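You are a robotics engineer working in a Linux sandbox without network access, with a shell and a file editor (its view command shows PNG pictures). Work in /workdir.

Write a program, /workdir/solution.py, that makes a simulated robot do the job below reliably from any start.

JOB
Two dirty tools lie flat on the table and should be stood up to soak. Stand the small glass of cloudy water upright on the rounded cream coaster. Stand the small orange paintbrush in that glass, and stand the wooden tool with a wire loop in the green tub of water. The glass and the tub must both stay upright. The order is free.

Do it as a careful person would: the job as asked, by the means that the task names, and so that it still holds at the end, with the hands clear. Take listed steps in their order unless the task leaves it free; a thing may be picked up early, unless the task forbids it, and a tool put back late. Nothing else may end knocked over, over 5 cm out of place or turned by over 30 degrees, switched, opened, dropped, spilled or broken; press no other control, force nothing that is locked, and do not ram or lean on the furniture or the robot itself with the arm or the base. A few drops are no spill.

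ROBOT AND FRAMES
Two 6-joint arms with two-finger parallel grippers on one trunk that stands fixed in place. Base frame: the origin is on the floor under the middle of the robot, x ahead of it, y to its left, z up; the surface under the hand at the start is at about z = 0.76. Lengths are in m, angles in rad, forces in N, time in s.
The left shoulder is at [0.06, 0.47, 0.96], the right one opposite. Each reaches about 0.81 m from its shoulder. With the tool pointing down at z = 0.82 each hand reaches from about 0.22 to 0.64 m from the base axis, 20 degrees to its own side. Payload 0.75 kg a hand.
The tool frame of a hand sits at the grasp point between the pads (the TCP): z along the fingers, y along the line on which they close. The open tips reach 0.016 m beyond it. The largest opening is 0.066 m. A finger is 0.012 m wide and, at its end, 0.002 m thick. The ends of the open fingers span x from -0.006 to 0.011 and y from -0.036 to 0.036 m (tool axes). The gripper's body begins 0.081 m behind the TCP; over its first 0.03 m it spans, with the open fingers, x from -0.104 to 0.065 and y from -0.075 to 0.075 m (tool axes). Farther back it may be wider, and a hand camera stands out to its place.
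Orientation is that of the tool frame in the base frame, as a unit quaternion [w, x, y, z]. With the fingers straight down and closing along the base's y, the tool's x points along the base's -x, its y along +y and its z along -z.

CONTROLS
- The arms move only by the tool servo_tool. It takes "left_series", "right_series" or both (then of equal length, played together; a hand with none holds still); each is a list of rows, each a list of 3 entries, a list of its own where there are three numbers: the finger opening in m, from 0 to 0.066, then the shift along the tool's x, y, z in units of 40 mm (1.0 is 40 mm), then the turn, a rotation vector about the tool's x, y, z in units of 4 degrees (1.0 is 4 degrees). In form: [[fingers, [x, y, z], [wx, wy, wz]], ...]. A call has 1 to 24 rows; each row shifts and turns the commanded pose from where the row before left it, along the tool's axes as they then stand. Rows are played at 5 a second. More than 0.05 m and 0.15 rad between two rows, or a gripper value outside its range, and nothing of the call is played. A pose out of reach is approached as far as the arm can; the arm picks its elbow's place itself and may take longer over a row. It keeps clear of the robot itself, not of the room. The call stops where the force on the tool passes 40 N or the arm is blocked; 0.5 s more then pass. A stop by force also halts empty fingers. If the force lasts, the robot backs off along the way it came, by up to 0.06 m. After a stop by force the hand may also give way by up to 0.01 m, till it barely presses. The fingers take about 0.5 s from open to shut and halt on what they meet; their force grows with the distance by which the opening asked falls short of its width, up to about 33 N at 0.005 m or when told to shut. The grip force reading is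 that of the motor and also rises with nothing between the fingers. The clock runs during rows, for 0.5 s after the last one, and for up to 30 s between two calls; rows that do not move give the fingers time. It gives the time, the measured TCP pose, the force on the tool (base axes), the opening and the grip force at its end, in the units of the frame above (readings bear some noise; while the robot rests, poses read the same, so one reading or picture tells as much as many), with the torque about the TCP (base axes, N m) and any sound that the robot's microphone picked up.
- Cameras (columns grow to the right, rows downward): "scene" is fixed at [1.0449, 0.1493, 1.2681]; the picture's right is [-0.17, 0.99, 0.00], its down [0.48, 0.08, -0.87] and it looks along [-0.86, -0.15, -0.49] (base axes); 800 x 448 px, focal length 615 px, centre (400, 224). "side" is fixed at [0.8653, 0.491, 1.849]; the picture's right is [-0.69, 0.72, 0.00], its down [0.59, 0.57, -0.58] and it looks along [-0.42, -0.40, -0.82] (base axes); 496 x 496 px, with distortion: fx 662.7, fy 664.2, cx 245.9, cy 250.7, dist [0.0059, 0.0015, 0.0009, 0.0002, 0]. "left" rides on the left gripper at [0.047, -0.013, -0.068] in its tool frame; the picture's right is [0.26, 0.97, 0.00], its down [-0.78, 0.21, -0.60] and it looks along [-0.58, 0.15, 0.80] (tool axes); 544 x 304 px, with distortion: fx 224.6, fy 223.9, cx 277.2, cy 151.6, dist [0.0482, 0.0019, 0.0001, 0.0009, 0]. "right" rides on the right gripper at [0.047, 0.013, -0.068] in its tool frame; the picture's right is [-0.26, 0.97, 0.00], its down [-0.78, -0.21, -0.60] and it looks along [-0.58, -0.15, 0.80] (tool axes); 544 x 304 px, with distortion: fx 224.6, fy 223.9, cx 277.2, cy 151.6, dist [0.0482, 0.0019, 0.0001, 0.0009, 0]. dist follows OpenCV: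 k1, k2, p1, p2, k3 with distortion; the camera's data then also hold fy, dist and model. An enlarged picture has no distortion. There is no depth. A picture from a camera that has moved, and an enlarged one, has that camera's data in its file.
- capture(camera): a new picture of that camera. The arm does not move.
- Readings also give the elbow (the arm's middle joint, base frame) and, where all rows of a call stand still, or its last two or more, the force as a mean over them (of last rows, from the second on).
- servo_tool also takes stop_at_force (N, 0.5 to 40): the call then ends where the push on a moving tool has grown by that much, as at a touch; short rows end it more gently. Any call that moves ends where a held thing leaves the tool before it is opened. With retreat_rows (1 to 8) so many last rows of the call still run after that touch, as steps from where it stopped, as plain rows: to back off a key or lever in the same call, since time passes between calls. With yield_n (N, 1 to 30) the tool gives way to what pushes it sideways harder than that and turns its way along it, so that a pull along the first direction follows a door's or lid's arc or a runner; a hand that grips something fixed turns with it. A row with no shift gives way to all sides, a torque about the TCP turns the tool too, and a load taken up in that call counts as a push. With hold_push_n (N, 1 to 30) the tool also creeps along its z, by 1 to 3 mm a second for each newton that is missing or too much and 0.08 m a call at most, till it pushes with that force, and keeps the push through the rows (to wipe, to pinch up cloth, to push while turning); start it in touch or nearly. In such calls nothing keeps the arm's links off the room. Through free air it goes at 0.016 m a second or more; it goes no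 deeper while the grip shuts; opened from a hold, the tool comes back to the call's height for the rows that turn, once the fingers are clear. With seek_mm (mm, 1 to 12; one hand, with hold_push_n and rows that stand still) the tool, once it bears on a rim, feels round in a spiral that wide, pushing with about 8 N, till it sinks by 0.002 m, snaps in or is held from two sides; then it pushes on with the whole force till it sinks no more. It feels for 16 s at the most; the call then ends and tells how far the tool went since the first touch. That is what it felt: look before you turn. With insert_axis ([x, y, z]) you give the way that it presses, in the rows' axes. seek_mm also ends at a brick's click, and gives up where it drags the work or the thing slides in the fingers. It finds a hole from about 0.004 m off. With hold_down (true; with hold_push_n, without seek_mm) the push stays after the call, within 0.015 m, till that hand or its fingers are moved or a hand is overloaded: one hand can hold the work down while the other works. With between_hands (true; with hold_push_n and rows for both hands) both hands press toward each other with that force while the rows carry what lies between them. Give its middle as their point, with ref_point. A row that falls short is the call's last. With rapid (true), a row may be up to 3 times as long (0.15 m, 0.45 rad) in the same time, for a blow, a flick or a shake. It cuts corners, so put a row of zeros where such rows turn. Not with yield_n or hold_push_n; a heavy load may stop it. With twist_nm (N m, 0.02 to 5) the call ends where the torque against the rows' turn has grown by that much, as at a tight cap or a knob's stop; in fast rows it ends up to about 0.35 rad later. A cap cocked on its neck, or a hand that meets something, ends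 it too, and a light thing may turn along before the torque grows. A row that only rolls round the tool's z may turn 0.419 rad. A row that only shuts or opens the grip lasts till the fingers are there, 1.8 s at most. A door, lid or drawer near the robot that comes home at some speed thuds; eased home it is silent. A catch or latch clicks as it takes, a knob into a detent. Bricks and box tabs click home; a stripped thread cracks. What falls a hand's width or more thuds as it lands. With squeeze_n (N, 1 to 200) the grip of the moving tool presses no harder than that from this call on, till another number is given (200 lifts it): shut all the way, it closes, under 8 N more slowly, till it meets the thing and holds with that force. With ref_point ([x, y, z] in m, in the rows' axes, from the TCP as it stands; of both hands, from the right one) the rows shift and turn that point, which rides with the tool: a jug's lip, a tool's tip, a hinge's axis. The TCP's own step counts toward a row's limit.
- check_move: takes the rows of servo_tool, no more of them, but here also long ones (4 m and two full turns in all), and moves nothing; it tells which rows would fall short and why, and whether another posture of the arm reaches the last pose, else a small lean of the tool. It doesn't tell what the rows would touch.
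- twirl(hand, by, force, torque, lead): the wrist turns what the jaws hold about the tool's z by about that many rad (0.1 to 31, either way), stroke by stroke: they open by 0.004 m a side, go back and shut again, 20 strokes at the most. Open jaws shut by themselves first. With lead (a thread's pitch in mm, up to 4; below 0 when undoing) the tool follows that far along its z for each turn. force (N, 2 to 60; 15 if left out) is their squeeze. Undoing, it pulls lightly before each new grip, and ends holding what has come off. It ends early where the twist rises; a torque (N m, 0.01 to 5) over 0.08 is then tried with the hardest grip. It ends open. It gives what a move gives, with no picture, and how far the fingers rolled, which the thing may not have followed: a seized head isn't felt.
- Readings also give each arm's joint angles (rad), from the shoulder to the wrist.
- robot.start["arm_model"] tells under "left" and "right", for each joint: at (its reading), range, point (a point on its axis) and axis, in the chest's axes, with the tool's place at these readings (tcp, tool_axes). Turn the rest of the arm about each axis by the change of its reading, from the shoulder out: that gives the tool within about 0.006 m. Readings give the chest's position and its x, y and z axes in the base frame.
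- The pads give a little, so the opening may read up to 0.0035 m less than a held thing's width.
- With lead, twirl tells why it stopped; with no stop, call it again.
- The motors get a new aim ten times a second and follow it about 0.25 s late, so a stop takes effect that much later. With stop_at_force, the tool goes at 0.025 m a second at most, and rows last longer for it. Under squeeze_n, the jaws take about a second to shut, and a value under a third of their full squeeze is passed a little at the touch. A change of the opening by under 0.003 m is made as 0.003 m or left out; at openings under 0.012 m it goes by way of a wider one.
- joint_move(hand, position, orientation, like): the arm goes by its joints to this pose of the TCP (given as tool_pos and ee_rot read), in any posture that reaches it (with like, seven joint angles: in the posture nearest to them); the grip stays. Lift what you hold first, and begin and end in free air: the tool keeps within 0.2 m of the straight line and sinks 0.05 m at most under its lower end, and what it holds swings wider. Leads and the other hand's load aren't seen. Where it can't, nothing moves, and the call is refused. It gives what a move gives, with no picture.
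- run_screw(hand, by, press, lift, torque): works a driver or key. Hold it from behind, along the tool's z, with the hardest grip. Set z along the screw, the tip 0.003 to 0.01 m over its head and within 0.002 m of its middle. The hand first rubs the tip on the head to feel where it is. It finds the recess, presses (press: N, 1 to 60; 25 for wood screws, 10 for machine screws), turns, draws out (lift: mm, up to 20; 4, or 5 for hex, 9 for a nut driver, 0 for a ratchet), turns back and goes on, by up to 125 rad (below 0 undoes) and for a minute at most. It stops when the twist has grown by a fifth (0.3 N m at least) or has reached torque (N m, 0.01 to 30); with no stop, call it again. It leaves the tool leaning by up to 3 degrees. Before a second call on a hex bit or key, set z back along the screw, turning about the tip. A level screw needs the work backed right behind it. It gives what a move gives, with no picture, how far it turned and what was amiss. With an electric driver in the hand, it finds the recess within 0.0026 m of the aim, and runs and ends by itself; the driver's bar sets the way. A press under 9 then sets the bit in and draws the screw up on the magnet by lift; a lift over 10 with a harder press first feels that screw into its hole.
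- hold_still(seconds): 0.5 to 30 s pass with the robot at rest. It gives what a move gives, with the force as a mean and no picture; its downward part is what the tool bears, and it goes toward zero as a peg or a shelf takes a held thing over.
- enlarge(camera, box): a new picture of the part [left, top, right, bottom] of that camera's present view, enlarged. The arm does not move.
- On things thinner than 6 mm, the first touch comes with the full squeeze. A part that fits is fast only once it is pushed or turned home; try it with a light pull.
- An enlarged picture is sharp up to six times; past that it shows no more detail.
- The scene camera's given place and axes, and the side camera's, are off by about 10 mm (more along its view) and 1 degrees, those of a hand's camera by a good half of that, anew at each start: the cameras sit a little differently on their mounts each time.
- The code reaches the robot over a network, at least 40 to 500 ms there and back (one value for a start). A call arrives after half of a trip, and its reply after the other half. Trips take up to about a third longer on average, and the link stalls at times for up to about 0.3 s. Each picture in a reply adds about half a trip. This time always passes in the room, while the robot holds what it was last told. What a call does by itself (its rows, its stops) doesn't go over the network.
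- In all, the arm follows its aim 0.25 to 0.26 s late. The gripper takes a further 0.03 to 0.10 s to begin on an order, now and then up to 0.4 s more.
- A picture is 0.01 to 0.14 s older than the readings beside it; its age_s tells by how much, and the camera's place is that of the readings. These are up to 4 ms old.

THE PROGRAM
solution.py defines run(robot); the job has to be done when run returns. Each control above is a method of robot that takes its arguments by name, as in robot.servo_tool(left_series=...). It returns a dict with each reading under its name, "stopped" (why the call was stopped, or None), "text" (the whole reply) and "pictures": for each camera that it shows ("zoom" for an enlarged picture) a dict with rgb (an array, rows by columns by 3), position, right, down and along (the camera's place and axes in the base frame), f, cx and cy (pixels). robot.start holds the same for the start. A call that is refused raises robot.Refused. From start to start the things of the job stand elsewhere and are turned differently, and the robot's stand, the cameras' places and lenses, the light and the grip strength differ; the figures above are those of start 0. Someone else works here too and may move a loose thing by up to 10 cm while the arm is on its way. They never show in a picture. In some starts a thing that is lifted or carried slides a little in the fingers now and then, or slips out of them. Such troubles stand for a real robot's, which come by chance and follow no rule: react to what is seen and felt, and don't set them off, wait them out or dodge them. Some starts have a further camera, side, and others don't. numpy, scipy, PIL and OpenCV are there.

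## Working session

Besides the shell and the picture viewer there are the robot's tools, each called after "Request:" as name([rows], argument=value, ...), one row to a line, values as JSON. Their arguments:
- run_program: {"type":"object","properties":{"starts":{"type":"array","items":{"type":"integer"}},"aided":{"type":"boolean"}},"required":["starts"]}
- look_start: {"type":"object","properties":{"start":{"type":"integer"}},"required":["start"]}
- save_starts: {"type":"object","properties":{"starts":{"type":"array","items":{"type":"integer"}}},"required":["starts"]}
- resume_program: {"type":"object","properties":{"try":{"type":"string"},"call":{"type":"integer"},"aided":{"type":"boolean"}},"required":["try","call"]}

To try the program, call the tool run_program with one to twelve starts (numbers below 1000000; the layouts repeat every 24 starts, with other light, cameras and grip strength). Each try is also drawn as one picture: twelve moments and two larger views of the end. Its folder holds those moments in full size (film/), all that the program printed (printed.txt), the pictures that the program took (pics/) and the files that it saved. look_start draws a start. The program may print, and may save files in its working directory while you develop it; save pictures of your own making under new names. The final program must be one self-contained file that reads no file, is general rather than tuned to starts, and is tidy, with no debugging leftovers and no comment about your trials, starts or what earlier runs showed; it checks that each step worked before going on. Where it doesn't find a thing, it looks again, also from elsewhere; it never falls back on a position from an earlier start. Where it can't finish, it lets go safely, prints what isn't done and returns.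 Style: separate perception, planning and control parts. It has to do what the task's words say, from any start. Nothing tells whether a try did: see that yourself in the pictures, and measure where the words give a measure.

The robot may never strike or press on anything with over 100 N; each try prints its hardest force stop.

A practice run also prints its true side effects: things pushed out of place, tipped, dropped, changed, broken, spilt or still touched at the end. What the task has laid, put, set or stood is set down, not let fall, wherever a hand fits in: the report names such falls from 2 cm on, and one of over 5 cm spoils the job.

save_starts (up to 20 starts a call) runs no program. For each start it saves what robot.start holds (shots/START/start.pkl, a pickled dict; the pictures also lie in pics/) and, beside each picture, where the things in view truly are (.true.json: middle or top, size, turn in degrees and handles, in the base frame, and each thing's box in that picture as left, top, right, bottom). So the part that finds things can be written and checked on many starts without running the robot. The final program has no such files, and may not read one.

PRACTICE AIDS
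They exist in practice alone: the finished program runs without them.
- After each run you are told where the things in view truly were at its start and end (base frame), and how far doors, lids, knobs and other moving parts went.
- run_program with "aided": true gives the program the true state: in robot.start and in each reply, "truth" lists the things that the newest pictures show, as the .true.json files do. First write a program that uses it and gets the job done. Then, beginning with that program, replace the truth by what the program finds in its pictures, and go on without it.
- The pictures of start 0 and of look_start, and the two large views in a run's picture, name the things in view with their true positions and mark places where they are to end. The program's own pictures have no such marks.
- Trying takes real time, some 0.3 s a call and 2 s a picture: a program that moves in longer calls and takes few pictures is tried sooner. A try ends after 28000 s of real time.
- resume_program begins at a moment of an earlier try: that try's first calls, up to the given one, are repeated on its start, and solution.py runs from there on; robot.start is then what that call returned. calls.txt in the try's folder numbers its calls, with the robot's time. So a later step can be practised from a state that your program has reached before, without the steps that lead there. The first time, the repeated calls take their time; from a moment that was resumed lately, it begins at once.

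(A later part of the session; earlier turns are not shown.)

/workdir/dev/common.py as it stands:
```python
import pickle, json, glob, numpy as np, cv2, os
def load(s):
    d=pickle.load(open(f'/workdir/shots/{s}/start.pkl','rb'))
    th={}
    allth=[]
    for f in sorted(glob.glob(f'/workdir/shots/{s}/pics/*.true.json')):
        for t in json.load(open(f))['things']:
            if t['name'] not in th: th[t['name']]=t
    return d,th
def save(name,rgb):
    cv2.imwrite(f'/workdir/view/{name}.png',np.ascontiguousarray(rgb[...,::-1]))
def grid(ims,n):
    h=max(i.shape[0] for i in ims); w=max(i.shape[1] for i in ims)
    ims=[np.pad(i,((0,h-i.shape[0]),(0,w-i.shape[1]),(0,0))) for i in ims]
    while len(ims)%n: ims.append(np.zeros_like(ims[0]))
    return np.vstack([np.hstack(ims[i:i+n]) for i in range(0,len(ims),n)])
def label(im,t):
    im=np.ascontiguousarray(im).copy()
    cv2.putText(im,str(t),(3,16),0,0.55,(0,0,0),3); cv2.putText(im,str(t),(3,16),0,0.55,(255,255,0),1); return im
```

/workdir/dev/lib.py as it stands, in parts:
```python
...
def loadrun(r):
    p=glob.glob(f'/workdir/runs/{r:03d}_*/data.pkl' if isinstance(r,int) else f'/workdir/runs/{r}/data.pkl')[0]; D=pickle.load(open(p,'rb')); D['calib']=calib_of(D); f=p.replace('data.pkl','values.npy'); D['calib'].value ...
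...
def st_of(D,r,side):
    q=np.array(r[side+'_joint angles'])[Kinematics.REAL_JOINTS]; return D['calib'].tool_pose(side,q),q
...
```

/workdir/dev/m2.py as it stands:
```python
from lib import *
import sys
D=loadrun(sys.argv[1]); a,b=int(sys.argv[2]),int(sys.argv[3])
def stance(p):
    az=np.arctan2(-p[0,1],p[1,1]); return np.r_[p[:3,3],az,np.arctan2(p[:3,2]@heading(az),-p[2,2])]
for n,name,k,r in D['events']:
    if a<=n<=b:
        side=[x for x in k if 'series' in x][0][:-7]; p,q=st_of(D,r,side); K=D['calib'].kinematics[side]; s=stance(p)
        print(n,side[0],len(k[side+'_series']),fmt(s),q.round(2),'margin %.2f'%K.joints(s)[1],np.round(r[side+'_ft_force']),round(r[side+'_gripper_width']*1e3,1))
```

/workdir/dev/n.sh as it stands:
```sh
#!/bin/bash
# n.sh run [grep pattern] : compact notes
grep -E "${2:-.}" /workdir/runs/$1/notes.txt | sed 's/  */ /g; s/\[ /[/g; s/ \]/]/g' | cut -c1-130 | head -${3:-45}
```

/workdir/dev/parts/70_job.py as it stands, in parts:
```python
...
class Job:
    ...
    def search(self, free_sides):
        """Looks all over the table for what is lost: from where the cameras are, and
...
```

```bash
cd /workdir/dev; export OMP_NUM_THREADS=1 OPENBLAS_NUM_THREADS=1; python3 m2.py 016_start129 117 132; sed -n 115,132p /workdir/runs/016_start129/calls.txt | cut -c1-200; cat lib.py | head -60
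```

```text
117 r 8 (0.54 -0.20 0.793   75   4) [ 0.54  0.83  1.14 -0.02  1.06 -0.84] margin 0.38 [ 0. -0.  0.] 41.8
118 r 8 (0.54 -0.20 0.812   75   3) [ 0.54  0.81  1.13 -0.03  1.12 -0.84] margin 0.41 [ 0.  1. -9.] 41.8
119 r 2 (0.54 -0.20 0.822   75   4) [ 0.53  0.79  1.12 -0.02  1.13 -0.84] margin 0.43 [  1.   1. -10.] 41.8
124 r 17 (0.43 -0.11 0.816   75   3) [ 0.8   0.67  1.38 -0.06  0.99 -0.57] margin 0.54 [15. 17. -6.] 42.7
125 r 17 (0.33 -0.02 0.811   75   3) [ 1.07  0.69  1.36 -0.08  0.99 -0.29] margin 0.53 [-1. -4.  4.] 42.7
126 r 1 (0.33 -0.02 0.812   75   3) [ 1.07  0.69  1.36 -0.08  0.98 -0.28] margin 0.53 [ 8. 12. 10.] 42.7
115 138.3 s servo_tool
116 139.3 s servo_tool
117 141.9 s servo_tool
118 144.2 s servo_tool
119 145.2 s servo_tool
120 145.4 s enlarge
121 145.7 s enlarge
122 145.9 s enlarge
123 146.1 s enlarge
124 150.5 s servo_tool
125 154.6 s servo_tool
126 155.4 s servo_tool
127 155.6 s enlarge
128 155.8 s enlarge
129 156.1 s enlarge
130 156.3 s enlarge
131 156.9 s enlarge
132 157.1 s enlarge
import glob
exec(''.join(open(f).read()+'\n\n' for f in sorted(glob.glob('/workdir/dev/parts/*.py'))))
from common import *
def stance_pose(s): return rigid(stance_axes(s),s[:3])
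def pose_of(P): 
    R=np.array([P['right'],P['down'],P['along']]).T
    return rigid(Rotation.from_matrix(R).as_matrix(),P['position'])
def undist(P):
    if 'dist' not in P: return P
    K=np.array([[P['f'],0,P['cx']-.5],[0,P['fy'],P['cy']-.5],[0,0,1]]); f=P['f']*1.03
    K2=np.array([[f,0,P['cx']-.5],[0,f,P['cy']-.5],[0,0,1]])
    return dict(P,rgb=cv2.undistort(P['rgb'],K,np.array(P['dist']),None,K2),f=f)
def tool_of(r,h):
    q=r[h+'_ee_rot']; return rigid(Rotation.from_quat(q[1:]+q[:1]).as_matrix(),r[h+'_tool_pos'])
def unpack(vs):
    out=[]
    for d in vs:
        R=d['told']; tiles=[dict(rgb=cv2.imdecode(png,1)[...,::-1 if png.ravel()[0]==255 else 1],f=l[0,0],cx=l[0,2]+.5,cy=l[1,2]+.5,right=R[:3,0],down=R[:3,1],along=R[:3,2],position=R[:3,3]) for png,l in d['pics']]
        v=View(d['camera'],tiles,d.get('depth',1),d['joints'],d.get('openings',dict(left=0.066,right=0.066))); v.pose=d['pose']; v.ntiles=len(tiles)
        out.append(v)
    return out
def calib_of(D):
    st=D['start']; c=Calibration({s:Kinematics(st['arm_model'][s],st['chest position']) for s in SIDES},st['pictures']); c.values=D['values'].copy(); return c
def u8(x): return np.clip(x,0,255).astype(np.uint8)
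def fit_to(im,w,h):
    k=min(w/im.shape[1],h/im.shape[0]); return cv2.resize(im,None,fx=k,fy=k,interpolation=cv2.INTER_AREA)
def latest(s,name='views.pkl'): return sorted(glob.glob(f'/workdir/runs/*_start{s}/{name}'))[-1]
def loadviews(s):
    D=pickle.load(open(latest(s),'rb')); return unpack(D['views']),D
def flat(v,sheet):
    c,d=v.flatten(sheet); return u8(c*(d>0)[...,None]),d
NAMES={'small glass':GLASS,'round clay coaster':COASTER,'small paintbrush':BRUSH,'wire loop tool':LOOP_TOOL,'clay reclaim tub':TUB}
def true_things(T):
    out={}
    for n,k in NAMES.items():
        t=T[n]; c=np.array(t['centre'])
        if k in TOOLS:
            ax=-heading(np.radians(t['yaw'])); c[2]=TABLE_Z+k.radius; out[k]=Thing(k,c-ax*k.length/2,ax)
        else: out[k]=Thing(k,np.r_[c[:2],t['foot_top_z'][0]],np.array([0,0,1.]))
    return out
def clutter_pic(c):
    H=((c.field<0).sum(0)*c.CELL); im=cv2.applyColorMap(np.clip(H/0.15*255,0,255).astype(np.uint8),cv2.COLORMAP_JET)[...,::-1].copy()
    im[H==0]=60; im[c.room>0]=200
    return cv2.resize(im,None,fx=4,fy=4,interpolation=cv2.INTER_NEAREST)
def fake_clutter(th):
    c=Clutter.__new__(Clutter); c.sheet=Sheet.level(AREA_LOW,AREA_HIGH,TABLE_Z,c.CELL); cells=c.sheet.grid(); levels=np.arange(0,0.3,c.CELL)
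    H=np.zeros(cells.shape[:2],np.float32)
    for n,t in th.items():
        if n in NAMES or not ('size' in t or 'corners' in t): continue
        if 'corners' in t: P=np.array(t['corners']); top=t['top_z']+0.02
        else:
            a=heading(np.radians(t.get('yaw',0))); b=np.cross(UP,a); P=np.array([t['centre']+i*a*t['size'][0]/2+j*b*t['size'][1]/2 for i,j in((1,1),(1,-1),(-1,-1),(-1,1))]); top=t['foot_top_z'][1]+0.02
        m=np.zeros(H.shape,np.uint8); cv2.fillConvexPoly(m,np.round(c.sheet.pixels(P)).astype(np.int32),1); H=np.maximum(H,m*(top-TABLE_Z))
    taken=levels[:,None,None]<H
    c.field=(ndimage.distance_transform_edt(~taken)-0.5)*c.CELL
    c.room=ndimage.distance_transform_edt(np.pad((H==0)&(cells[...,0]>0.25)&(cells[...,1]>-0.2),1))[1:-1,1:-1]*c.CELL
    return c
def fmt(s): return '(%.2f %.2f %.3f %4.0f %3.0f)'%(*s[:3],*np.degrees(s[3:]))

KN={k.name:k for k in KINDS}
```

View /workdir/runs/016_start129/film.png

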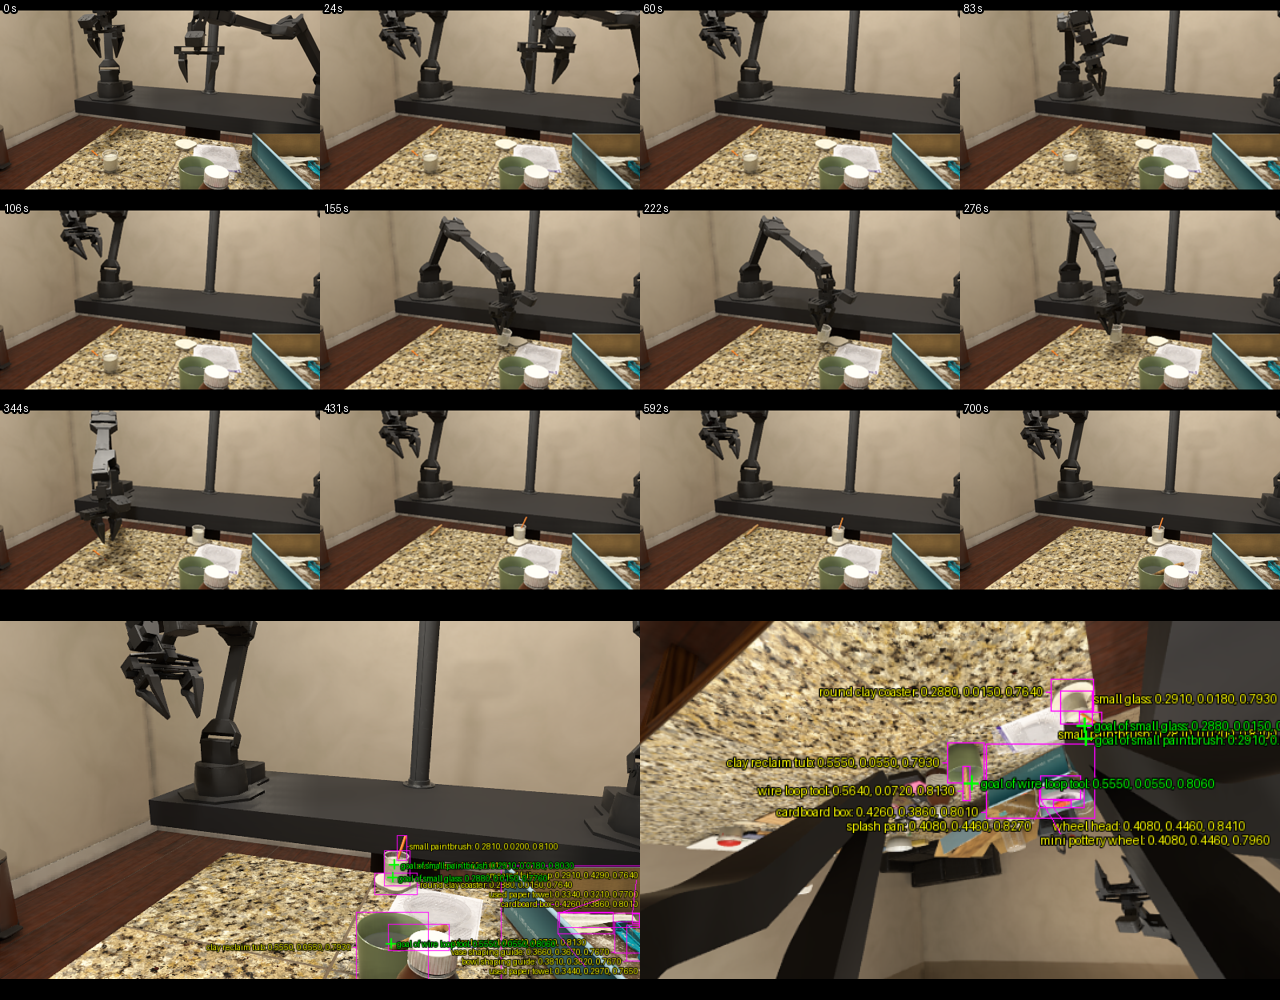

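```bash
cd /workdir/dev; export OMP_NUM_THREADS=1 OPENBLAS_NUM_THREADS=1; tail -25 lib.py; cat > s1.py <<'E'
from lib import *
import sys
D=loadrun(sys.argv[1]); a,b=int(sys.argv[2]),int(sys.argv[3])
last={}
for n,t,x in D['trace']:
    if a<=n<=b and x['name'] in ('small glass','round clay coaster'):
        k=(x['centre'],x['tilt'],x['foot_top_z'])
        if last.get(x['name'])!=k: print(n,t,x['name'],*k)
        last[x['name']]=k
E
python3 s1.py 016_start129 116 135; for r in /workdir/runs/01[3-6]_start*; do grep -H ' hand glass' $r/notes.txt | sed 's/  */ /g; s/.*runs.//; s/.notes.txt//' | awk '{print}' | cut -c1-110; done | awk -F'shift' '{print $1 $2}' | cut -c1-100 | grep -vE 'xxxx' | python3 -c "
import sys,re
for l in sys.stdin:
    m=re.search(r'\[ ?(-?[\d.]+) +(-?[\d.]+) +(-?[\d.]+) ?\] ([\d.]+)',l)
    if m and (abs(float(m[3]))>6.5 or float(m[4])>5): print(l.strip())
"
```

```text
    print(q.round(2))
RUNS=['008_start3','010_start0','010_start1','010_start2','010_start4']+['012_start%d'%i for i in(5,7,8,12,13,20)]
def true_thing(truth,kind):
    t=[truth.get(n) for n,k in NAMES.items() if k is kind][0]; c=np.array(t['centre'])
    if kind in TOOLS:
        el=np.radians(np.arange(0,90,0.25)); ext=np.ptp(t['foot_top_z']); w=t['size'][2]; tilt=np.radians(t['tilt'] if t['tilt']<=90 else 180-t['tilt'])
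        roll=np.arccos(np.clip(np.cos(tilt)/np.cos(el),0,1)); model=kind.length*np.sin(el)+(w*np.cos(roll)+t['size'][1]*np.sin(roll))*np.cos(el)
        up=np.sin(el[np.argmin(abs(model-ext)+1e3*(el>tilt+0.01))]); up=0 if up<0.03 else up
        ax=-heading(np.radians(t['yaw']))*np.sqrt(1-up*up)+up*UP
        if not up and c[2]<TABLE_Z+kind.radius+0.002: c[2]=TABLE_Z+kind.radius
        return Thing(kind,c-ax*kind.length/2,ax)
    return Thing(kind,np.r_[c[:2],t['foot_top_z'][0]],UP)
def crop(v,th,size=170,image=None,k=1.0):
    p=v.pixels(th.middle); L=v.local(th.middle); s=v.lens[0,0]/max(L[2],0.02); r=k*max(th.kind.length*0.62,th.kind.radius*1.9)*s; h=size/2
    M=np.array([[h/r,0,h-p[0]*h/r],[0,h/r,h-p[1]*h/r]])
    return label(cv2.warpAffine(u8(v.image if image is None else image),M,(size,size),flags=cv2.INTER_AREA),'%s %d'%(v.camera[:2],s))
def kind_of(l): return KN[l['kind'] if 'kind' in l else l['hold'][0]]
TABLE=Job.TABLE
def set_detail(v,points):
    if v.detail!=v.lens[0,0]: return
    L=v.local(points); p=v.pixels(points); ok=(L[:,2]>0.02)&(p>0).all(1)&(p<v.image.shape[1::-1]).all(1)
    v.detail=v.lens[0,0]/np.median(L[ok,2] if ok.any() else abs(L[:,2]))
def tints(D):
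    if 'tints' not in D: D['tints']=tints_of(views_of(D,D['looks'][0]))
    return D['tints']
116 139.3 small glass [0.548, -0.192, 0.785] 0 [0.76, 0.81]
116 139.3 round clay coaster [0.328, -0.02, 0.764] 0 [0.76, 0.768]
117 141.9 small glass [0.543, -0.19, 0.786] 0 [0.761, 0.811]
118 144.2 small glass [0.542, -0.192, 0.805] 1 [0.779, 0.83]
119 145.2 small glass [0.545, -0.192, 0.814] 0 [0.789, 0.839]
122 145.2 small glass [0.545, -0.192, 0.814] 0 [0.789, 0.84]
123 145.2 small glass [0.545, -0.192, 0.815] 0 [0.79, 0.84]
124 150.5 small glass [0.434, -0.111, 0.793] 12 [0.763, 0.823]
125 154.6 small glass [0.329, -0.025, 0.791] 12 [0.761, 0.82]
125 154.6 round clay coaster [0.292, 0.012, 0.764] 0 [0.76, 0.768]
126 155.4 small glass [0.329, -0.025, 0.79] 12 [0.761, 0.819]
126 155.4 round clay coaster [0.292, 0.012, 0.764] 1 [0.76, 0.769]
128 155.4 small glass [0.329, -0.025, 0.789] 12 [0.76, 0.819]
128 155.4 round clay coaster [0.292, 0.013, 0.764] 0 [0.76, 0.768]
129 155.4 small glass [0.328, -0.025, 0.789] 12 [0.759, 0.818]
129 155.4 round clay coaster [0.291, 0.013, 0.764] 0 [0.76, 0.768]
016_start129:[130 155s] L8 hand glass nv 4 cert 2.46  [ 8.1 0.9 14.6] 12.75 err [-1.2 -4. 6.2] 12.54
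```

```bash
cd /workdir/dev; export OMP_NUM_THREADS=1 OPENBLAS_NUM_THREADS=1; cat > m3.py <<'E'
from lib import *
import sys
D=loadrun(sys.argv[1]); a,b=int(sys.argv[2]),int(sys.argv[3])
for n,name,k,r in D['events']:
    if a<=n<=b:
        side=[x for x in k if 'series' in x][0][:-7]; p,q=st_of(D,r,side)
        print(n,side[0],len(k[side+'_series']),(p[:3,3]*1e3).round(1),q.round(3),np.round(r[side+'_ft_force']),np.round(r[side+'_torque'],1),round(r[side+'_gripper_width']*1e3,1),round(r[side+'_finger_force']))
E
python3 m3.py 016_start129 299 310;  python3 m3.py 016_start129 488 499; ./n.sh 016_start125 'STOP|touched|gripped'; for r in /workdir/runs/016_start*; do ./n.sh $(basename $r) 'touched|gripped' | grep -B1 -E 'w (1|[0-9])[0-9]?\.' | grep touched | sed 's/.*touched//' | tr '\n' ' '; echo; done
```

```text
299 r 8 [ 474.8 -307.4  793.2] [ 0.377  0.483  1.827  0.061  0.667 -0.777] [-12.  -5.   4.] [-0.2  0.4  0.1] 29.0 0
300 r 1 [ 475.2 -308.2  792.4] [ 0.375  0.485  1.827  0.061  0.665 -0.778] [2. 1. 3.] [-0.2  0.4  0.1] 29.0 0
305 r 3 [ 475.3 -303.5  779.8] [ 0.386  0.518  1.82   0.061  0.641 -0.777] [-11.  -6.   5.] [-0.1  0.5 -0. ] 29.0 0
306 r 1 [ 480.9 -302.2  778.1] [ 0.387  0.527  1.812  0.056  0.62  -0.763] [-10.  -6.   5.] [-0.1  0.3 -0. ] 29.0 0
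307 r 1 [ 480.  -302.1  774.6] [ 0.384  0.538  1.806  0.068  0.627 -0.777] [-12.  -4.   4.] [ 0.1 -0.4  0. ] 29.0 0
308 r 1 [ 479.2 -302.4  771.7] [ 0.384  0.545  1.805  0.068  0.627 -0.777] [-10.  -5.   4.] [-0.   0.2 -0. ] 29.0 0
309 r 1 [ 480.5 -302.7  771. ] [ 0.386  0.543  1.813  0.059  0.606 -0.771] [ 9.  2. 15.] [-0.1  1.  -0. ] 29.3 1
310 r 8 [ 475.3 -299.1  771.3] [ 0.394  0.539  1.819  0.07   0.616 -0.768] [5. 2. 5.] [-0.1  0.3 -0.1] 5.0 2
488 r 1 [ 269.7 -313.9  784.7] [0.63  0.199 2.395 0.037 0.614 0.443] [-4. -2.  4.] [ 0.2 -0.4  0. ] 35.8 0
489 r 1 [ 270.7 -313.   784.1] [0.632 0.202 2.393 0.035 0.609 0.445] [-0. -2.  7.] [-0.2  0.4 -0. ] 35.8 0
490 r 1 [ 269.8 -313.8  781.8] [0.632 0.209 2.395 0.035 0.604 0.445] [-2. -0.  7.] [-0.2  0.4 -0.1] 35.8 0
491 r 1 [ 270.1 -313.7  780.7] [0.632 0.213 2.395 0.035 0.599 0.445] [-2. -1.  8.] [-0.2  0.4 -0.1] 35.8 0
492 r 1 [ 271.9 -313.2  779.7] [0.627 0.216 2.395 0.042 0.588 0.44 ] [-0.  2.  7.] [-0.3  0.3  0. ] 35.8 0
493 r 1 [ 270.6 -314.6  777.2] [0.632 0.225 2.395 0.028 0.588 0.438] [-1. -1.  6.] [-0.1  0.2 -0.1] 35.8 0
494 r 1 [ 270.6 -314.1  776. ] [0.634 0.229 2.395 0.028 0.583 0.438] [ 0. -2.  7.] [-0.2  0.4 -0.1] 35.8 0
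495 r 1 [ 271.5 -312.1  775.4] [0.635 0.23  2.396 0.037 0.571 0.435] [2. 2. 8.] [-0.3  0.3  0.1] 35.8 0
496 r 1 [ 271.3 -313.8  773.7] [0.63  0.234 2.4   0.038 0.564 0.435] [2. 2. 7.] [-0.2  0.4  0.1] 35.8 0
497 r 1 [ 271.4 -313.2  771.7] [0.63  0.244 2.395 0.042 0.564 0.435] [-8. -4.  4.] [ 0.  -0.1  0. ] 35.8 0
498 r 1 [ 271.2 -312.7  771.2] [0.63  0.246 2.395 0.047 0.562 0.433] [-2. -2. 14.] [-0.3  0.2 -0.1] 36.0 0
499 r 8 [ 272.1 -317.6  771.8] [0.616 0.244 2.396 0.037 0.572 0.436] [-0. -1.  4.] [-0.2  0.4 -0.1] 17.0 0
[113 156s] gripped w 42.20 fz 5.30
[130 177s] touched [0.2 -1.1 -0.1] fz 8.40
[177 227s] touched [1.5 1. -0.7] fz 14.80
[178 229s] STOPPED stopped in row 4 (right hand): the force on the tool passed its limit at 40 N (the readings are from after the 
[244 297s] touched [0.8 0.8 -1.] fz 13.00
[245 300s] gripped w 10.60 fz 14.60
[311 379s] touched [0.1 0.2 0.3] fz 11.80
[312 387s] gripped w 5.10 fz 9.70
[330 411s] touched [1. 0.6 -0.] fz 11.10
[377 461s] touched [0.7 -0.9 -2.5] fz 9.30
[378 464s] gripped w 4.20 fz 6.90
 [-0.1 0.5 1.4] fz 13.00  [0.1 -0.1 -0.2] fz 12.70  [0.3 1.1 1.8] fz 9.10 
 [-0.1 -0.2 0.3] fz 12.00  [0.7 -0. -0.6] fz 11.60  [-1.4 2.5 -1.1] fz 8.10 
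 [0.5 1.2 -2.5] fz 12.00  [0.3 0.6 -4.5] fz 9.70  [2.4 2.8 -0.4] fz 3.00  [1. -2.3 -3.7] fz -1.20 
 [-0.5 0.1 -1.3] fz 10.00  [1.1 1.7 -1.4] fz 14.60  [-0.8 -0.4 -3.5] fz 11.70 
 [1.5 1. -0.5] fz 15.30  [0.4 -1. -0.3] fz 11.00  [0.9 0.4 0.2] fz 8.50 
 [0.8 0.8 -1.] fz 13.00  [0.1 0.2 0.3] fz 11.80  [0.7 -0.9 -2.5] fz 9.30 
 [0.4 1.5 -1.] fz 13.00  [0.2 -0.1 0.6] fz 9.90 
 [2.2 -0.9 0.3] fz 9.40  [1.4 1.6 1.3] fz 9.50  [1.2 2. -0.3] fz 13.70 
 [0.8 -1.1 -0.7] fz 11.70  [1.3 0.5 -0.7] fz 12.10  [1.9 -1.6 -2.9] fz 9.30 
 [-0.7 -2.1 0.6] fz 10.70  [2.2 0.3 -5.4] fz 12.00  [3.5 1.5 -5.2] fz 17.60 
```

```bash
cd /workdir/dev; export OMP_NUM_THREADS=1 OPENBLAS_NUM_THREADS=1; ./n.sh 016_start129 '^\[(26[89]|2[78][0-9]|36[3-9]|3[7-9][0-9]|40[0-9]|41[01]) ' 50; python3 m2.py 016_start129 364 388; cat parts/15_bodies.py parts/38_scene.py
```

```text
[268 295s] MOVED small glass [-3. -3. -1.] since 267
[277 307s] L23 near tub nv 4 cert 1.64 shift [-0.3 -0.4 0.] err [0.3 -5.1 0.] 0.00
[281 307s] L24 near coast nv 4 cert 1.20 shift [0.2 0.3 0.] err [1.1 -0.2 0.] 0.00
[285 307s] L25 near glass nv 4 cert 1.85 shift [-2.2 -1.5 0.7] err [-0.1 -3.6 0.] 0.00
[288 307s] L26 near wire nv 3 cert 1.63 shift [0.2 0.1 0.] err [-11.4 -3.2 0.] 1.18
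[363 387s] gripped w 4.10 fz 12.00
[368 390s] L37 hand paint nv 4 cert 7.13 shift [-1.6 2.3 -6.7] 0.32 err [-3.9 -5.8 2.6] 0.86
[375 400s] L38 hand paint nv 4 cert 3.01 shift [-0.9 -0.4 -7.7] 7.24 err [13.9 -0.3 4.] 5.96
[375 400s] L39 near glass nv 4 cert 2.21 shift [-0.1 0.1 0.] err [-0.1 -3.7 0.] 0.00
[378 406s] lower (0.265 0.031 0.844 -34 -56) lean 20.00
[379 409s] MOVED small glass [-5. 3. 1.] since 378
[386 412s] L40 hand paint nv 4 cert 1.73 shift [-8. -1.2 1.9] 6.77 err [14. -3.3 -7.5] 15.94
[386 412s] L41 near glass nv 4 cert 2.18 shift [-10.4 4.9 0.] err [1.4 -1.8 0.] 0.00
[386 412s] lowered True off [-0.9 1. -1.7] fz -3.60
[387 416s] MOVED small paintbrush [1. 0. -5.] since 386
[396 430s] L42 near tub nv 4 cert 1.64 shift [0.1 0.4 0.] err [0. -5. 0.] 0.00
[400 430s] L43 near coast nv 4 cert 1.43 shift [-2.4 2.4 0.] err [-1.3 1.5 0.] 0.00
[404 430s] L44 near glass nv 4 cert 1.89 shift [-3.5 -2. 0.] err [-1.1 -2.8 0.] 0.00
[407 430s] L45 near wire nv 3 cert 1.59 shift [-0. -0.1 0.] err [-11.5 -3.3 0.] 1.39
[411 430s] L46 near paint nv 4 cert 2.03 shift [-12.3 2.1 4.9] err [0.7 -1.2 2.4] 2.32
[411 430s] MOVE glass left cost 0.75 (0.274 0.018 0.805 -30 4) grip 0.037
364 r 10 (0.47 -0.30 0.815   59   8) [ 0.4   0.44  1.81  0.04  0.73 -0.75] margin 0.60 [-0.  0. -9.] 4.1
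369 r 17 (0.35 -0.21 0.903   13 -26) [0.69 0.45 1.52 0.09 1.53 0.38] margin 0.61 [-13. -11.  -0.] 4.1
370 r 17 (0.27 0.02 0.907  -31 -58) [0.9  0.79 1.16 0.92 1.45 1.17] margin 0.43 [-11. -16.   2.] 3.6
371 r 1 (0.27 0.03 0.903  -31 -57) [0.91 0.79 1.17 0.91 1.44 1.17] margin 0.43 [8. 7. 2.] 3.6
376 r 6 (0.26 0.03 0.897  -34 -56) [0.93 0.77 1.2  0.9  1.37 1.2 ] margin 0.45 [14. 16. -6.] 3.6
377 r 2 (0.26 0.03 0.907  -34 -56) [0.92 0.76 1.2  0.91 1.38 1.2 ] margin 0.46 [ 0.  1. -8.] 3.6
378 r 2 (0.26 0.03 0.908  -34 -56) [0.92 0.76 1.2  0.91 1.38 1.2 ] margin 0.46 [ 1.  0. -8.] 3.6
379 r 15 (0.27 0.03 0.844  -35 -56) [0.91 0.86 1.24 0.93 1.3  1.09] margin 0.36 [ 1. -1.  8.] 3.6
380 r 2 (0.26 0.03 0.842  -34 -56) [0.92 0.86 1.24 0.92 1.3  1.07] margin 0.35 [-6. -9.  8.] 3.6
381 r 2 (0.26 0.03 0.842  -34 -56) [0.92 0.87 1.22 0.92 1.3  1.08] margin 0.35 [-10. -13.   9.] 3.6
382 r 2 (0.26 0.03 0.843  -34 -56) [0.92 0.87 1.22 0.92 1.3  1.08] margin 0.35 [-4. -5. -4.] 3.6
387 r 7 (0.26 0.03 0.845  -34 -56) [0.92 0.86 1.22 0.92 1.31 1.09] margin 0.35 [ 1.  2. -4.] 29.8
388 r 10 (0.31 0.00 0.867  -33 -56) [0.83 0.85 1.17 0.87 1.43 1.11] margin 0.38 [-1.  1. -7.] 29.8
# =============================================================================
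# The things and the robot's own shape
# =============================================================================

@dataclass(frozen=True)
class Kind:
    """A thing of the job, seen as a cylinder. A vessel's axis runs up from its foot,
    a tool's from its dirty end to the end of its handle."""
    name: str
    length: float
    radius: float
    grips: tuple = ()       # where along the axis it may be held
    floor: float = 0.0      # a vessel's inner floor over its foot
    foot_radius: float = 0.0


GLASS = Kind("glass", 0.050, 0.0225, grips=(0.031,), floor=0.005, foot_radius=0.0205)
TUB = Kind("tub", 0.065, 0.045, floor=0.004, foot_radius=0.039)
COASTER = Kind("coaster", 0.008, 0.036, foot_radius=0.036)
BRUSH = Kind("paintbrush", 0.087, 0.0027, grips=(0.072, 0.050))
LOOP_TOOL = Kind("wire loop tool", 0.144, 0.006, grips=(0.115, 0.078))
KINDS = (TUB, COASTER, GLASS, LOOP_TOOL, BRUSH)
TOOLS = (BRUSH, LOOP_TOOL)
WALL = 0.002
GOALS = {GLASS: COASTER, LOOP_TOOL: TUB, BRUSH: GLASS}


@dataclass
class Thing:
    """A thing at its place, in the base frame or, if it is held, in the tool frame."""
    kind: Kind
    base: np.ndarray
    axis: np.ndarray

    @classmethod
    def between(cls, start, end, radius):
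        """A plain cylinder."""
        return cls(Kind("cylinder", np.linalg.norm(end - start), radius), start, unit(end - start))

    def at(self, distance):
        return self.base + np.multiply.outer(distance, self.axis)

    @property
    def middle(self):
        return self.at(self.kind.length / 2)

    @property
    def is_standing(self):
        return self.axis[2] > 0.4

    def carried(self, pose):
        return Thing(self.kind, carry(pose, self.base), pose[:3, :3] @ self.axis)

    def distance(self, points):
        offset = points - self.middle
        along = offset @ self.axis
        across = np.sqrt(np.maximum(np.einsum("...i,...i", offset, offset) - along ** 2, 0))
        return box_distance(across - self.kind.radius, abs(along) - self.kind.length / 2)

    def surface(self):
        """Points on the cylinder."""
        first = unit(np.cross(self.axis, np.eye(3)[np.argmin(abs(self.axis))]))
        slim = self.kind in TOOLS
        hoop = ring(self.kind.radius, 0, 3 if slim else 12) @ [first, np.cross(self.axis, first), self.axis]
        return (self.at(np.linspace(0, self.kind.length, 7 if slim else 2))[:, None] + hoop).reshape(-1, 3)


def box_distance(*beyond):
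    """The signed distance from a box, given how far a point lies beyond each pair of faces."""
    beyond = np.array(beyond)
    return np.linalg.norm(np.maximum(beyond, 0), axis=0) + np.minimum(beyond.max(0), 0)


# Parts of a hand, each between two cross-sections (z, x from, x to, y from, y to).
LINK_RADIUS = 0.035
FINGERTIP, FINGERTIP_HALF_WIDTH = 0.016, 0.005
FINGER_PARTS = [((FINGERTIP, -0.005, 0.005, 0, 0.002), (-0.040, -0.027, 0.027, 0, 0.024)),
                ((-0.040, -0.027, 0.027, 0, 0.024), (-0.081, -0.020, 0.020, 0, 0.028))]
BODY_PARTS = [((-0.078, -0.025, 0.025, -0.076, 0.076), (-0.112, -0.035, 0.035, -0.076, 0.076)),
              ((-0.112, -0.032, 0.032, -0.03, 0.03), (-0.235, -0.035, 0.035, -0.035, 0.035)),
              ((-0.096, -0.102, -0.055, -0.025, 0.025), (-0.150, -0.108, -0.03, -0.025, 0.025)),
              ((-0.066, 0.035, 0.06, -0.028, 0.028), (-0.096, 0.03, 0.068, -0.028, 0.028))]


def part_points(part, spacing):
    """Points along the outlines of a part's cross-sections, at most `spacing` apart."""
    ends = np.array(part)
    points = []
    for z, x0, x1, y0, y1 in np.linspace(*ends, 1 + int(np.ceil(np.ptp(ends[:, 0]) / spacing))):
        xs, ys = (np.linspace(a, b, 1 + int(np.ceil((b - a) / spacing))) for a, b in ((x0, x1), (y0, y1)))
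        points += [(x, y, z) for x in xs for y in ys if x in (x0, x1) or y in (y0, y1)]
    return np.array(points)


def finger_points(opening, spacing):
    """The points of each part of both fingers."""
    return [(part_points(part, spacing) + [0, opening / 2, 0]) * [1, sign, 1]
            for part in FINGER_PARTS for sign in (1, -1)]


def body_points(spacing):
    """The points of each other part of a hand."""
    return [part_points(part, spacing) for part in BODY_PARTS]
class Scene:
    """The things as last seen, which of them have been missed since, and the clutter round them."""

    def __init__(self, views):
        self.tints = tints_of(views)
        self.things, self.lost = {}, set()
        self.update(KINDS, views, anywhere=True)
        self.clutter = Clutter(views, self.things.values())

    def _read(self, views):
        """The views of cameras whose colours are known, with their materials worked out."""
        views = [view for view in views if view.camera in self.tints]
        for view in views:
            view.materials = view.materials or materials_in(view, self.tints[view.camera])
        return views

    def update(self, kinds, views, anywhere=False):
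        """Finds things in the views, near their last places or anywhere."""
        for kind in sorted(kinds, key=KINDS.index):
            thing = find(kind, self._read(views), self.things, anywhere) if views else None
            if thing:
                self.things[kind] = thing
                self.lost.discard(kind)
            else:
                self.lost.add(kind)

    def measure_hold(self, hold, pose, views):
        """How a thing now sits in the hand at `pose`; as before, if the views don't show it."""
        hold = find_in_hand(hold, pose, self._read(views)) or hold
        self.things[hold.kind] = hold.carried(pose)
        return hold

    def is_over_goal(self, kind):
        """Whether a thing, as last seen, stands on or in its goal."""
        thing, goal = self.things[kind], self.things[GOALS[kind]]
        off_middle = np.linalg.norm((thing.at(kind.length / 4) - goal.base)[:2])
        return thing.is_standing and off_middle < (0.012 if kind is GLASS else goal.kind.radius)

    def is_known(self, kind):
        """Whether a thing and its goal were both found when last looked for."""
        return not self.lost & {kind, GOALS[kind]}

    def left_to_do(self):
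        return [kind for kind in GOALS if not (self.is_known(kind) and self.is_over_goal(kind))]
```

```bash
cd /workdir/dev; cat parts/30_evidence.py parts/32_finding.py; sed -n 60,75p lib.py | head -20; cat common.py | head -40
```

```text
# =============================================================================
# Perception: what each pixel looks like
# =============================================================================

def ramp(values, zero, one):
    return np.clip((values - zero) / (one - zero), 0, 1)


def tints_of(views):
    """The table's colour as each camera renders it, as logarithms."""
    middle = lattice(np.arange(0.28, 0.62, 0.005), np.arange(-0.2, 0.1, 0.005), [TABLE_Z])
    samples = {}
    for view in views:
        spots = view.pixels(middle)
        samples.setdefault(view.camera, []).append(sample(blur(view.image, 0.8), spots)[sample(view.clear, spots) > 0])
    logs = {camera: np.log(np.concatenate(colours) + 6) for camera, colours in samples.items()}
    return {camera: np.median(log - log.mean(1, keepdims=True), 0) for camera, log in logs.items() if len(log)}


def sample(image, spots):
    """An image's values at pixel positions; zero outside it."""
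    flat = np.clip(spots, -9, 3e4).astype(np.float32).reshape(-1, 2)
    rows = np.resize(flat, (len(flat) // 200 + 1, 200, 2))
    values = cv2.remap(image.view(np.uint8) if image.dtype == bool else image, rows, None, cv2.INTER_LINEAR)
    return values.reshape(-1, *image.shape[2:])[:len(flat)].reshape(spots.shape[:-1] + image.shape[2:])


def materials_in(view, tint):
    """For each material, how much every pixel looks like it, from 0 to 255. Colours are
    judged against the table's own, so that light and colour cast drop out."""
    millimetre = max(view.detail / 1000, 1.0)
    colours = blur(view.image, 0.5 * millimetre)
    logs = np.log(colours + 6) - tint
    yellow = logs[..., 1] - logs[..., 2]
    red = logs[..., 0] - logs[..., 1] - 0.4 * yellow
    light = logs.mean(2)
    slope = np.hypot(*np.gradient(light)) * millimetre
    lit = ramp(colours.max(2), 45, 70)
    plain = lit * ramp(abs(red), 0.09, 0.05)
    smooth = plain * ramp(blur(slope, 0.8 * millimetre), 0.05, 0.02)
    width = 2 * int(2 * millimetre) + 1
    ridge = cv2.morphologyEx(light, cv2.MORPH_TOPHAT, cv2.getStructuringElement(cv2.MORPH_ELLIPSE, (width, width)))
    pale = plain * ramp(yellow, -0.02, -0.12)
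    materials = {"green": ramp(red, -0.07, -0.14) * ramp(yellow, -0.15, -0.05),
                 "wood": ramp(red, 0.03, 0.07) * ramp(red, 0.24, 0.17) * ramp(yellow - red, -0.06, 0.03),
                 "orange": ramp(red, 0.1, 0.2) * ramp(yellow - 0.5 * red, -0.02, 0.12) * lit,
                 "brass": ramp(yellow, 0.15, 0.4) * ramp(abs(red + 0.05), 0.12, 0.06),
                 "pale": pale, "gleam": pale * ramp(ridge, 0.0, 0.15),
                 "smooth": smooth, "cream": smooth * ramp(yellow, 0.0, -0.08)}
    return {name: (255 * likeness * view.filled).astype(np.uint8) for name, likeness in materials.items()}
# =============================================================================
# Perception: finding the things
# =============================================================================

EXPECTED_CERTAINTY = 0.6


@dataclass(frozen=True)
class Cue:
    """A material shows at some points of a thing and ends before others. The points are
    in millimetres along the thing's axis, to its side and toward the camera."""
    material: str
    weight: float
    inside: np.ndarray
    outside: np.ndarray
    least: float = 0.0      # the contrast, if any, without which a fit doesn't count


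@dataclass(frozen=True)
class Looks:
    heart: float            # where along the axis the first cue's material is centred
    covers: tuple           # things that may hide this one or pass for it
    cues: list


def arcs(radii, heights, first=0, last=345):
    """Points round the axis; the angle 0 faces the camera."""
    radius, height, angle = lattice(radii, heights, np.radians(np.arange(first, last + 1, 15))).T
    return np.c_[height, radius * np.sin(angle), radius * np.cos(angle)]


def stripes(alongs, sides=(0,)):
    return lattice(alongs, sides, [0])


LOOKS = {
    TUB: Looks(0.050, (LOOP_TOOL,), [
        Cue("green", 0.6, arcs([43], [60]), arcs([48], [67], 90, 270), 0.5),
        Cue("green", 0.4, arcs([38.5], [6, 30], -90, 90), stripes([10, 25, 40, 55], [-49, 49]))]),
    COASTER: Looks(0.008, (GLASS, TUB), [
        Cue("cream", 0.6, arcs([24, 30, 32.5], [8]), arcs([42, 46], [8]), 0.47),
        Cue("pale", 0.4, arcs([32, 34.5], [8]), arcs([42, 48], [8]), 0.3)]),
    GLASS: Looks(0.028, (BRUSH,), [
        Cue("smooth", 0.35, arcs([19.5], [11, 20, 29], -45, 45), stripes(range(8, 33, 6), [-21, 21]), 0.3),
        Cue("smooth", 0.15, arcs([15], [35], 90, 270), arcs([21.5], [35], 90, 270)),
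        Cue("gleam", 0.5, arcs([21.4], [49.7]), arcs([18, 25], [49.7]), 0.16)]),
    LOOP_TOOL: Looks(0.088, (BRUSH,), [
        Cue("wood", 0.7, stripes(range(48, 133, 12), [-3.5, 0, 3.5]), stripes(range(48, 133, 12), [-8, 8]), 0.45),
        Cue("wood", 0.15, stripes([35, 38, 139, 142]), stripes([26, 29, 146, 149])),
        Cue("brass", 0.2, stripes([23, 26, 29]), stripes([23, 26, 29], [-8, 8]))]),
    BRUSH: Looks(0.064, (LOOP_TOOL,), [
        Cue("orange", 0.55, stripes(range(48, 81, 8), [-1.2, 1.2]), stripes(range(48, 81, 8), [-5, 5]), 0.38),
        Cue("orange", 0.15, stripes([43, 45, 83, 85]), stripes([36, 39, 89, 92])),
        Cue("orange", 0.15, stripes([4, 7, 10]), stripes([4, 7, 10], [-5, 5])),
        Cue("pale", 0.15, stripes(range(16, 39, 4)), stripes(range(16, 39, 8), [-5, 5]))]),
}


class Finder:
    """Fits one kind of thing to the masked parts of some views."""

    def __init__(self, kind, views, masks):
        self.kind, self.looks, self.views, self.masks = kind, LOOKS[kind], views, masks
        self.maps = [{cue.material: view.materials[cue.material] * mask for cue in self.looks.cues}
                     for view, mask in zip(views, masks)]
        self.random = np.random.default_rng(0)

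    def _contrasts(self, bases, axes):
        """The contrast of each cue and how much of it is in sight, summed over the views, for each pose."""
        contrasts, sights = np.zeros((2, len(self.looks.cues), len(bases)))
        for view, maps, mask in zip(self.views, self.maps, self.masks):
            sides = unit(np.cross(axes, view.pose[:3, 3] - bases) + 1e-9)
            frames = np.stack([axes, sides, np.cross(sides, axes)], 1) / 1000
            for index, cue in enumerate(self.looks.cues):
                inside, outside = (view.pixels(bases[:, None] + points @ frames) for points in (cue.inside, cue.outside))
                contrasts[index] += (sample(maps[cue.material], inside).mean(1) - sample(maps[cue.material], outside).mean(1)) / 255
                if len(bases) == 1:
                    sights[index] += sample(mask & view.clear, inside).mean(1)
        return contrasts, sights

    def scores(self, bases, axes):
        """How well poses fit; a perfect fit counts about 1 in every view."""
        return [cue.weight for cue in self.looks.cues] @ self._contrasts(bases, axes)[0]

    def certainty(self, thing):
        """At least 1 where the cues show well enough; the less of them is in sight, the more is asked."""
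        contrasts, sights = self._contrasts(thing.base[None], thing.axis[None])
        shares = contrasts[:, 0] / (sights[:, 0] + 0.4)
        return min(share / cue.least for share, cue in zip(shares, self.looks.cues) if cue.least)

    def best_of(self, bases, axes):
        best = np.argmax(self.scores(bases, axes))
        return Thing(self.kind, bases[best], axes[best])

    def refined(self, thing, side, shifts, turns, pivot=None):
        """The best pose near that of `thing`. It may be off by about `shifts` along its
        axis, along `side` and across both, and swung by about `turns` toward the last two."""
        across = unit(np.cross(thing.axis, side))
        frame = np.array([thing.axis, np.cross(across, thing.axis), across])
        pivot = self.looks.heart if pivot is None else pivot

        def poses(amounts):
            axes = unit(thing.axis + (amounts[:, 3:] * turns) @ frame[1:])
            return thing.at(pivot) + (amounts[:, :3] * shifts) @ frame - pivot * axes, axes

        middle, spread = np.zeros(5), np.full(5, 1.3)
        for count in (900, 400, 300, 200, 200, 200, 200):
            amounts = middle + spread * self.random.normal(size=(count, 5))
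            amounts[0] = middle
            merits = self.scores(*poses(amounts)) - 0.004 * (amounts ** 2).sum(1)
            elite = amounts[np.argsort(-merits)[:10]]
            middle, spread = elite.mean(0), 0.4 * spread + 0.8 * elite.std(0)
        bases, axes = poses(middle[None])
        return Thing(self.kind, bases[0], axes[0])

    def likely_hearts(self, low, high, height, count):
        """The places between two corners where the thing's main material shows most."""
        sheet = Sheet.level(low, high, TABLE_Z + height, 0.002)
        cells, name = sheet.grid(), self.looks.cues[0].material
        seen = sum(sample(maps[name], view.pixels(cells)).astype(np.float32) for view, maps in zip(self.views, self.maps))
        size = 0.6 * self.kind.radius / sheet.step
        blobs = blur(seen, size) - blur(seen, 3 * size)
        peaks = (blobs > 0) & (blobs == ndimage.maximum_filter(blobs, 15))
        return cells[peaks][np.argsort(-blobs[peaks])[:count]]

    def upright(self, heart, level):
        """The best fit of a vessel near `heart` that stands at the height `level`."""
        steps = np.linspace(-0.6, 0.6, 11) * self.kind.radius
        bases = lattice(heart[0] + steps, heart[1] + steps, [level])
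        thing = self.best_of(bases, np.tile(UP, (len(bases), 1)))
        return self.refined(thing, [1, 0, 0], (0, 0.003, 0.003), (0, 0))

    def lying(self, heart):
        """The best fits, one each way round, of a tool whose handle lies through `heart`."""
        handle = self.kind.length - self.looks.heart
        angles, slides = lattice(np.radians(np.arange(0, 180, 6)), np.linspace(-handle, handle, 9)).T
        axes = heading(angles)
        thing = self.best_of(heart + (slides - self.looks.heart)[:, None] * axes, axes)
        fits = []
        for _ in range(2):
            fits.append(self.refined(thing, np.cross(UP, thing.axis), (0.008, 0.002, 0), (0.06, 0)))
            thing = Thing(self.kind, fits[0].at(2 * self.looks.heart), -fits[0].axis)
        return fits

    def standing_in(self, vessel):
        """The best fit of a tool that leans on the rim of a vessel."""
        azimuths, leans = lattice(np.radians(np.arange(0, 360, 6)), np.radians(np.arange(6, 61, 6))).T
        axes = heading(azimuths) * np.sin(leans)[:, None] + UP * np.cos(leans)[:, None]
        on_rim = vessel.at(vessel.kind.length) + heading(azimuths) * (vessel.kind.radius - WALL - self.kind.radius / np.cos(leans))[:, None]
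        inside = (vessel.kind.length - vessel.kind.floor) / np.cos(leans)
        thing = self.best_of(on_rim - np.minimum(inside, 1.7 * vessel.kind.radius / np.sin(leans))[:, None] * axes, axes)
        return self.refined(thing, np.cross(UP, thing.axis), (0.005, 0.003, 0.003), (0.1, 0.1))


def find(kind, views, things, anywhere=False):
    """Where the views show a kind of thing, or None. `things` are as last seen. Unless told
    to look anywhere, it looks only near the thing's last place and on or in the others."""
    looks, last = LOOKS[kind], things.get(kind)
    covers = [padded(things[cover].surface(), 0.001) for cover in looks.covers if cover in things]
    finder = Finder(kind, views, [view.clear & ~view.mask_of(covers) for view in views])
    corners = (AREA_LOW, AREA_HIGH) if anywhere else last.at(looks.heart) + [[-0.04], [0.04]]
    fits = []
    for heart in finder.likely_hearts(*corners, kind.radius if kind in TOOLS else looks.heart, 8 if anywhere else 2):
        fits += finder.lying(heart) if kind in TOOLS else [finder.upright(heart, TABLE_Z)]
    if kind in TOOLS:
        fits += [finder.standing_in(things[vessel]) for vessel in (GLASS, TUB) if vessel in things]
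    elif last:
        fits.append(finder.upright(last.base, TABLE_Z))
    if kind is GLASS and COASTER in things:
        fits.append(finder.upright(things[COASTER].base, TABLE_Z + COASTER.length))
    best, best_merit = None, -np.inf
    for fit in fits:
        # It takes less to believe that a thing is still as it was.
        unmoved = bool(last) and np.linalg.norm(fit.base - last.base) < 0.01 and fit.axis @ last.axis > 0.95
        merit = finder.scores(fit.base[None], fit.axis[None])[0] + 0.15 * unmoved
        if merit > best_merit and finder.certainty(fit) > (EXPECTED_CERTAINTY if unmoved else 1):
            best, best_merit = fit, merit
    return best


def find_in_hand(hold, pose, views):
    """How a held thing sits in the hand at `pose`, having perhaps slid or swung in the jaws; or None."""
    finder, thing = Finder(hold.kind, views, [view.filled for view in views]), hold.carried(pose)
    shifts, turns = ((0.004, 0.001, 0.003), (0.015, 0.06)) if hold.kind is GLASS else ((0.008, 0.001, 0.003), (0.05, 0.15))
    for _ in range(2):
        between_pads = (carry(pose, FINGERTIP / 2 * UP) - thing.base) @ thing.axis
        thing = finder.refined(thing, pose[:3, 1], shifts, turns, between_pads)
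    return thing.carried(np.linalg.inv(pose)) if finder.certainty(thing) > EXPECTED_CERTAINTY else None
KN={k.name:k for k in KINDS}
def untup(t): return None if t is None else Thing(KN[t[0]],t[1],t[2])
def loadrun(r):
    p=glob.glob(f'/workdir/runs/{r:03d}_*/data.pkl' if isinstance(r,int) else f'/workdir/runs/{r}/data.pkl')[0]; D=pickle.load(open(p,'rb')); D['calib']=calib_of(D); f=p.replace('data.pkl','values.npy'); D['calib'].values=np.load(f) if os.path.exists(f) else D['calib'].values; D['name']=p.split('/')[-2]; return D
def views_of(D,look):
    vs=unpack(look['views'])
    for v in vs: D['calib'].place(v)
    return vs
def bright(im,g=0.7): return u8(255*(np.clip(im,0,255)/255)**g)
def st_of(D,r,side):
    q=np.array(r[side+'_joint angles'])[Kinematics.REAL_JOINTS]; return D['calib'].tool_pose(side,q),q
def show_events(D,side,a,b):
    ev=[e for e in D['events'] if a<=e[0]<=b]; p1=st_of(D,ev[-1][3],side)[0][:3,3]
    for n,name,k,r in ev:
        p,q=st_of(D,r,side); print(n,len(k.get(side+'_series',[])),((p[:3,3]-p1)*1e3).round(1),np.round(r[side+'_ft_force']),round(r[side+'_gripper_width']*1e3,1))
    print(q.round(2))
import pickle, json, glob, numpy as np, cv2, os
def load(s):
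    d=pickle.load(open(f'/workdir/shots/{s}/start.pkl','rb'))
    th={}
    allth=[]
    for f in sorted(glob.glob(f'/workdir/shots/{s}/pics/*.true.json')):
        for t in json.load(open(f))['things']:
            if t['name'] not in th: th[t['name']]=t
    return d,th
def save(name,rgb):
    cv2.imwrite(f'/workdir/view/{name}.png',np.ascontiguousarray(rgb[...,::-1]))
def grid(ims,n):
    h=max(i.shape[0] for i in ims); w=max(i.shape[1] for i in ims)
    ims=[np.pad(i,((0,h-i.shape[0]),(0,w-i.shape[1]),(0,0))) for i in ims]
    while len(ims)%n: ims.append(np.zeros_like(ims[0]))
    return np.vstack([np.hstack(ims[i:i+n]) for i in range(0,len(ims),n)])
def label(im,t):
    im=np.ascontiguousarray(im).copy()
    cv2.putText(im,str(t),(3,16),0,0.55,(0,0,0),3); cv2.putText(im,str(t),(3,16),0,0.55,(255,255,0),1); return im
```

```bash
cd /workdir/dev; for r in /workdir/runs/01[3-6]_start*; do grep -H ' hand ' $r/notes.txt | sed 's/  */ /g; s/.*runs.//; s/.notes.txt//; s/\[ /[/g; s/ \]/]/g'; done | python3 -c "
import sys,re,numpy as np
n=0
for l in sys.stdin:
    n+=1
    m=re.search(r'shift \[(.*?)\] ([\d.]+) err \[(.*?)\] ([\d.]+)',l)
    if not m: print(l.strip()); continue
    s=np.array(m[1].split(),float); e=np.array(m[3].split(),float)
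    if np.linalg.norm(s)>9 or float(m[2])>7 or np.linalg.norm(e)>13 or float(m[4])>7: print(l.strip()[:140])
print(n)
"
```

```text
014_start10:[182 193s] L15 hand wire nv 4 cert 3.80 shift [63.7 -1.9 -9.5] 2.84 err [0.8 2.8 0.4] 2.88
014_start10:[261 273s] L25 hand wire nv 4 cert 2.39 shift [-3.5 0.3 6.2] 8.17 err [1.3 2.5 1.5] 0.65
015_start21:[389 511s] L46 hand wire nv 4 cert 2.24 shift [-0. -0.2 9.] 2.31 err [3.2 -5.1 -1.2] 1.51
015_start21:[400 526s] L48 hand wire nv 4 cert 2.32 shift [-9.9 1.9 -5.] 5.55 err [4.5 -10.4 8.] 4.75
015_start23:[123 154s] L7 hand glass nv 4 cert 2.50 shift [-9.4 -0.5 -3.6] 2.19 err [1. 2.9 0.3] 2.04
016_start121:[311 327s] L28 hand paint nv 4 cert 2.69 shift [-6.3 1.3 30.5] 40.82 err [-1.9 2.4 -3.2] 0.51
016_start128:[343 374s] L41 hand wire nv 4 cert 2.62 shift [-9.4 0.3 -1.9] 3.24 err [10.7 -1.6 9.5] 3.28
016_start129:[130 155s] L8 hand glass nv 4 cert 2.46 shift [8.1 0.9 14.6] 12.75 err [-1.2 -4. 6.2] 12.54
016_start129:[375 400s] L38 hand paint nv 4 cert 3.01 shift [-0.9 -0.4 -7.7] 7.24 err [13.9 -0.3 4.] 5.96
016_start129:[386 412s] L40 hand paint nv 4 cert 1.73 shift [-8. -1.2 1.9] 6.77 err [14. -3.3 -7.5] 15.94
016_start129:[642 670s] L77 hand wire nv 4 cert 3.43 shift [7.2 1.1 -7.2] 10.18 err [1. -6.4 6.] 1.02
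231
```

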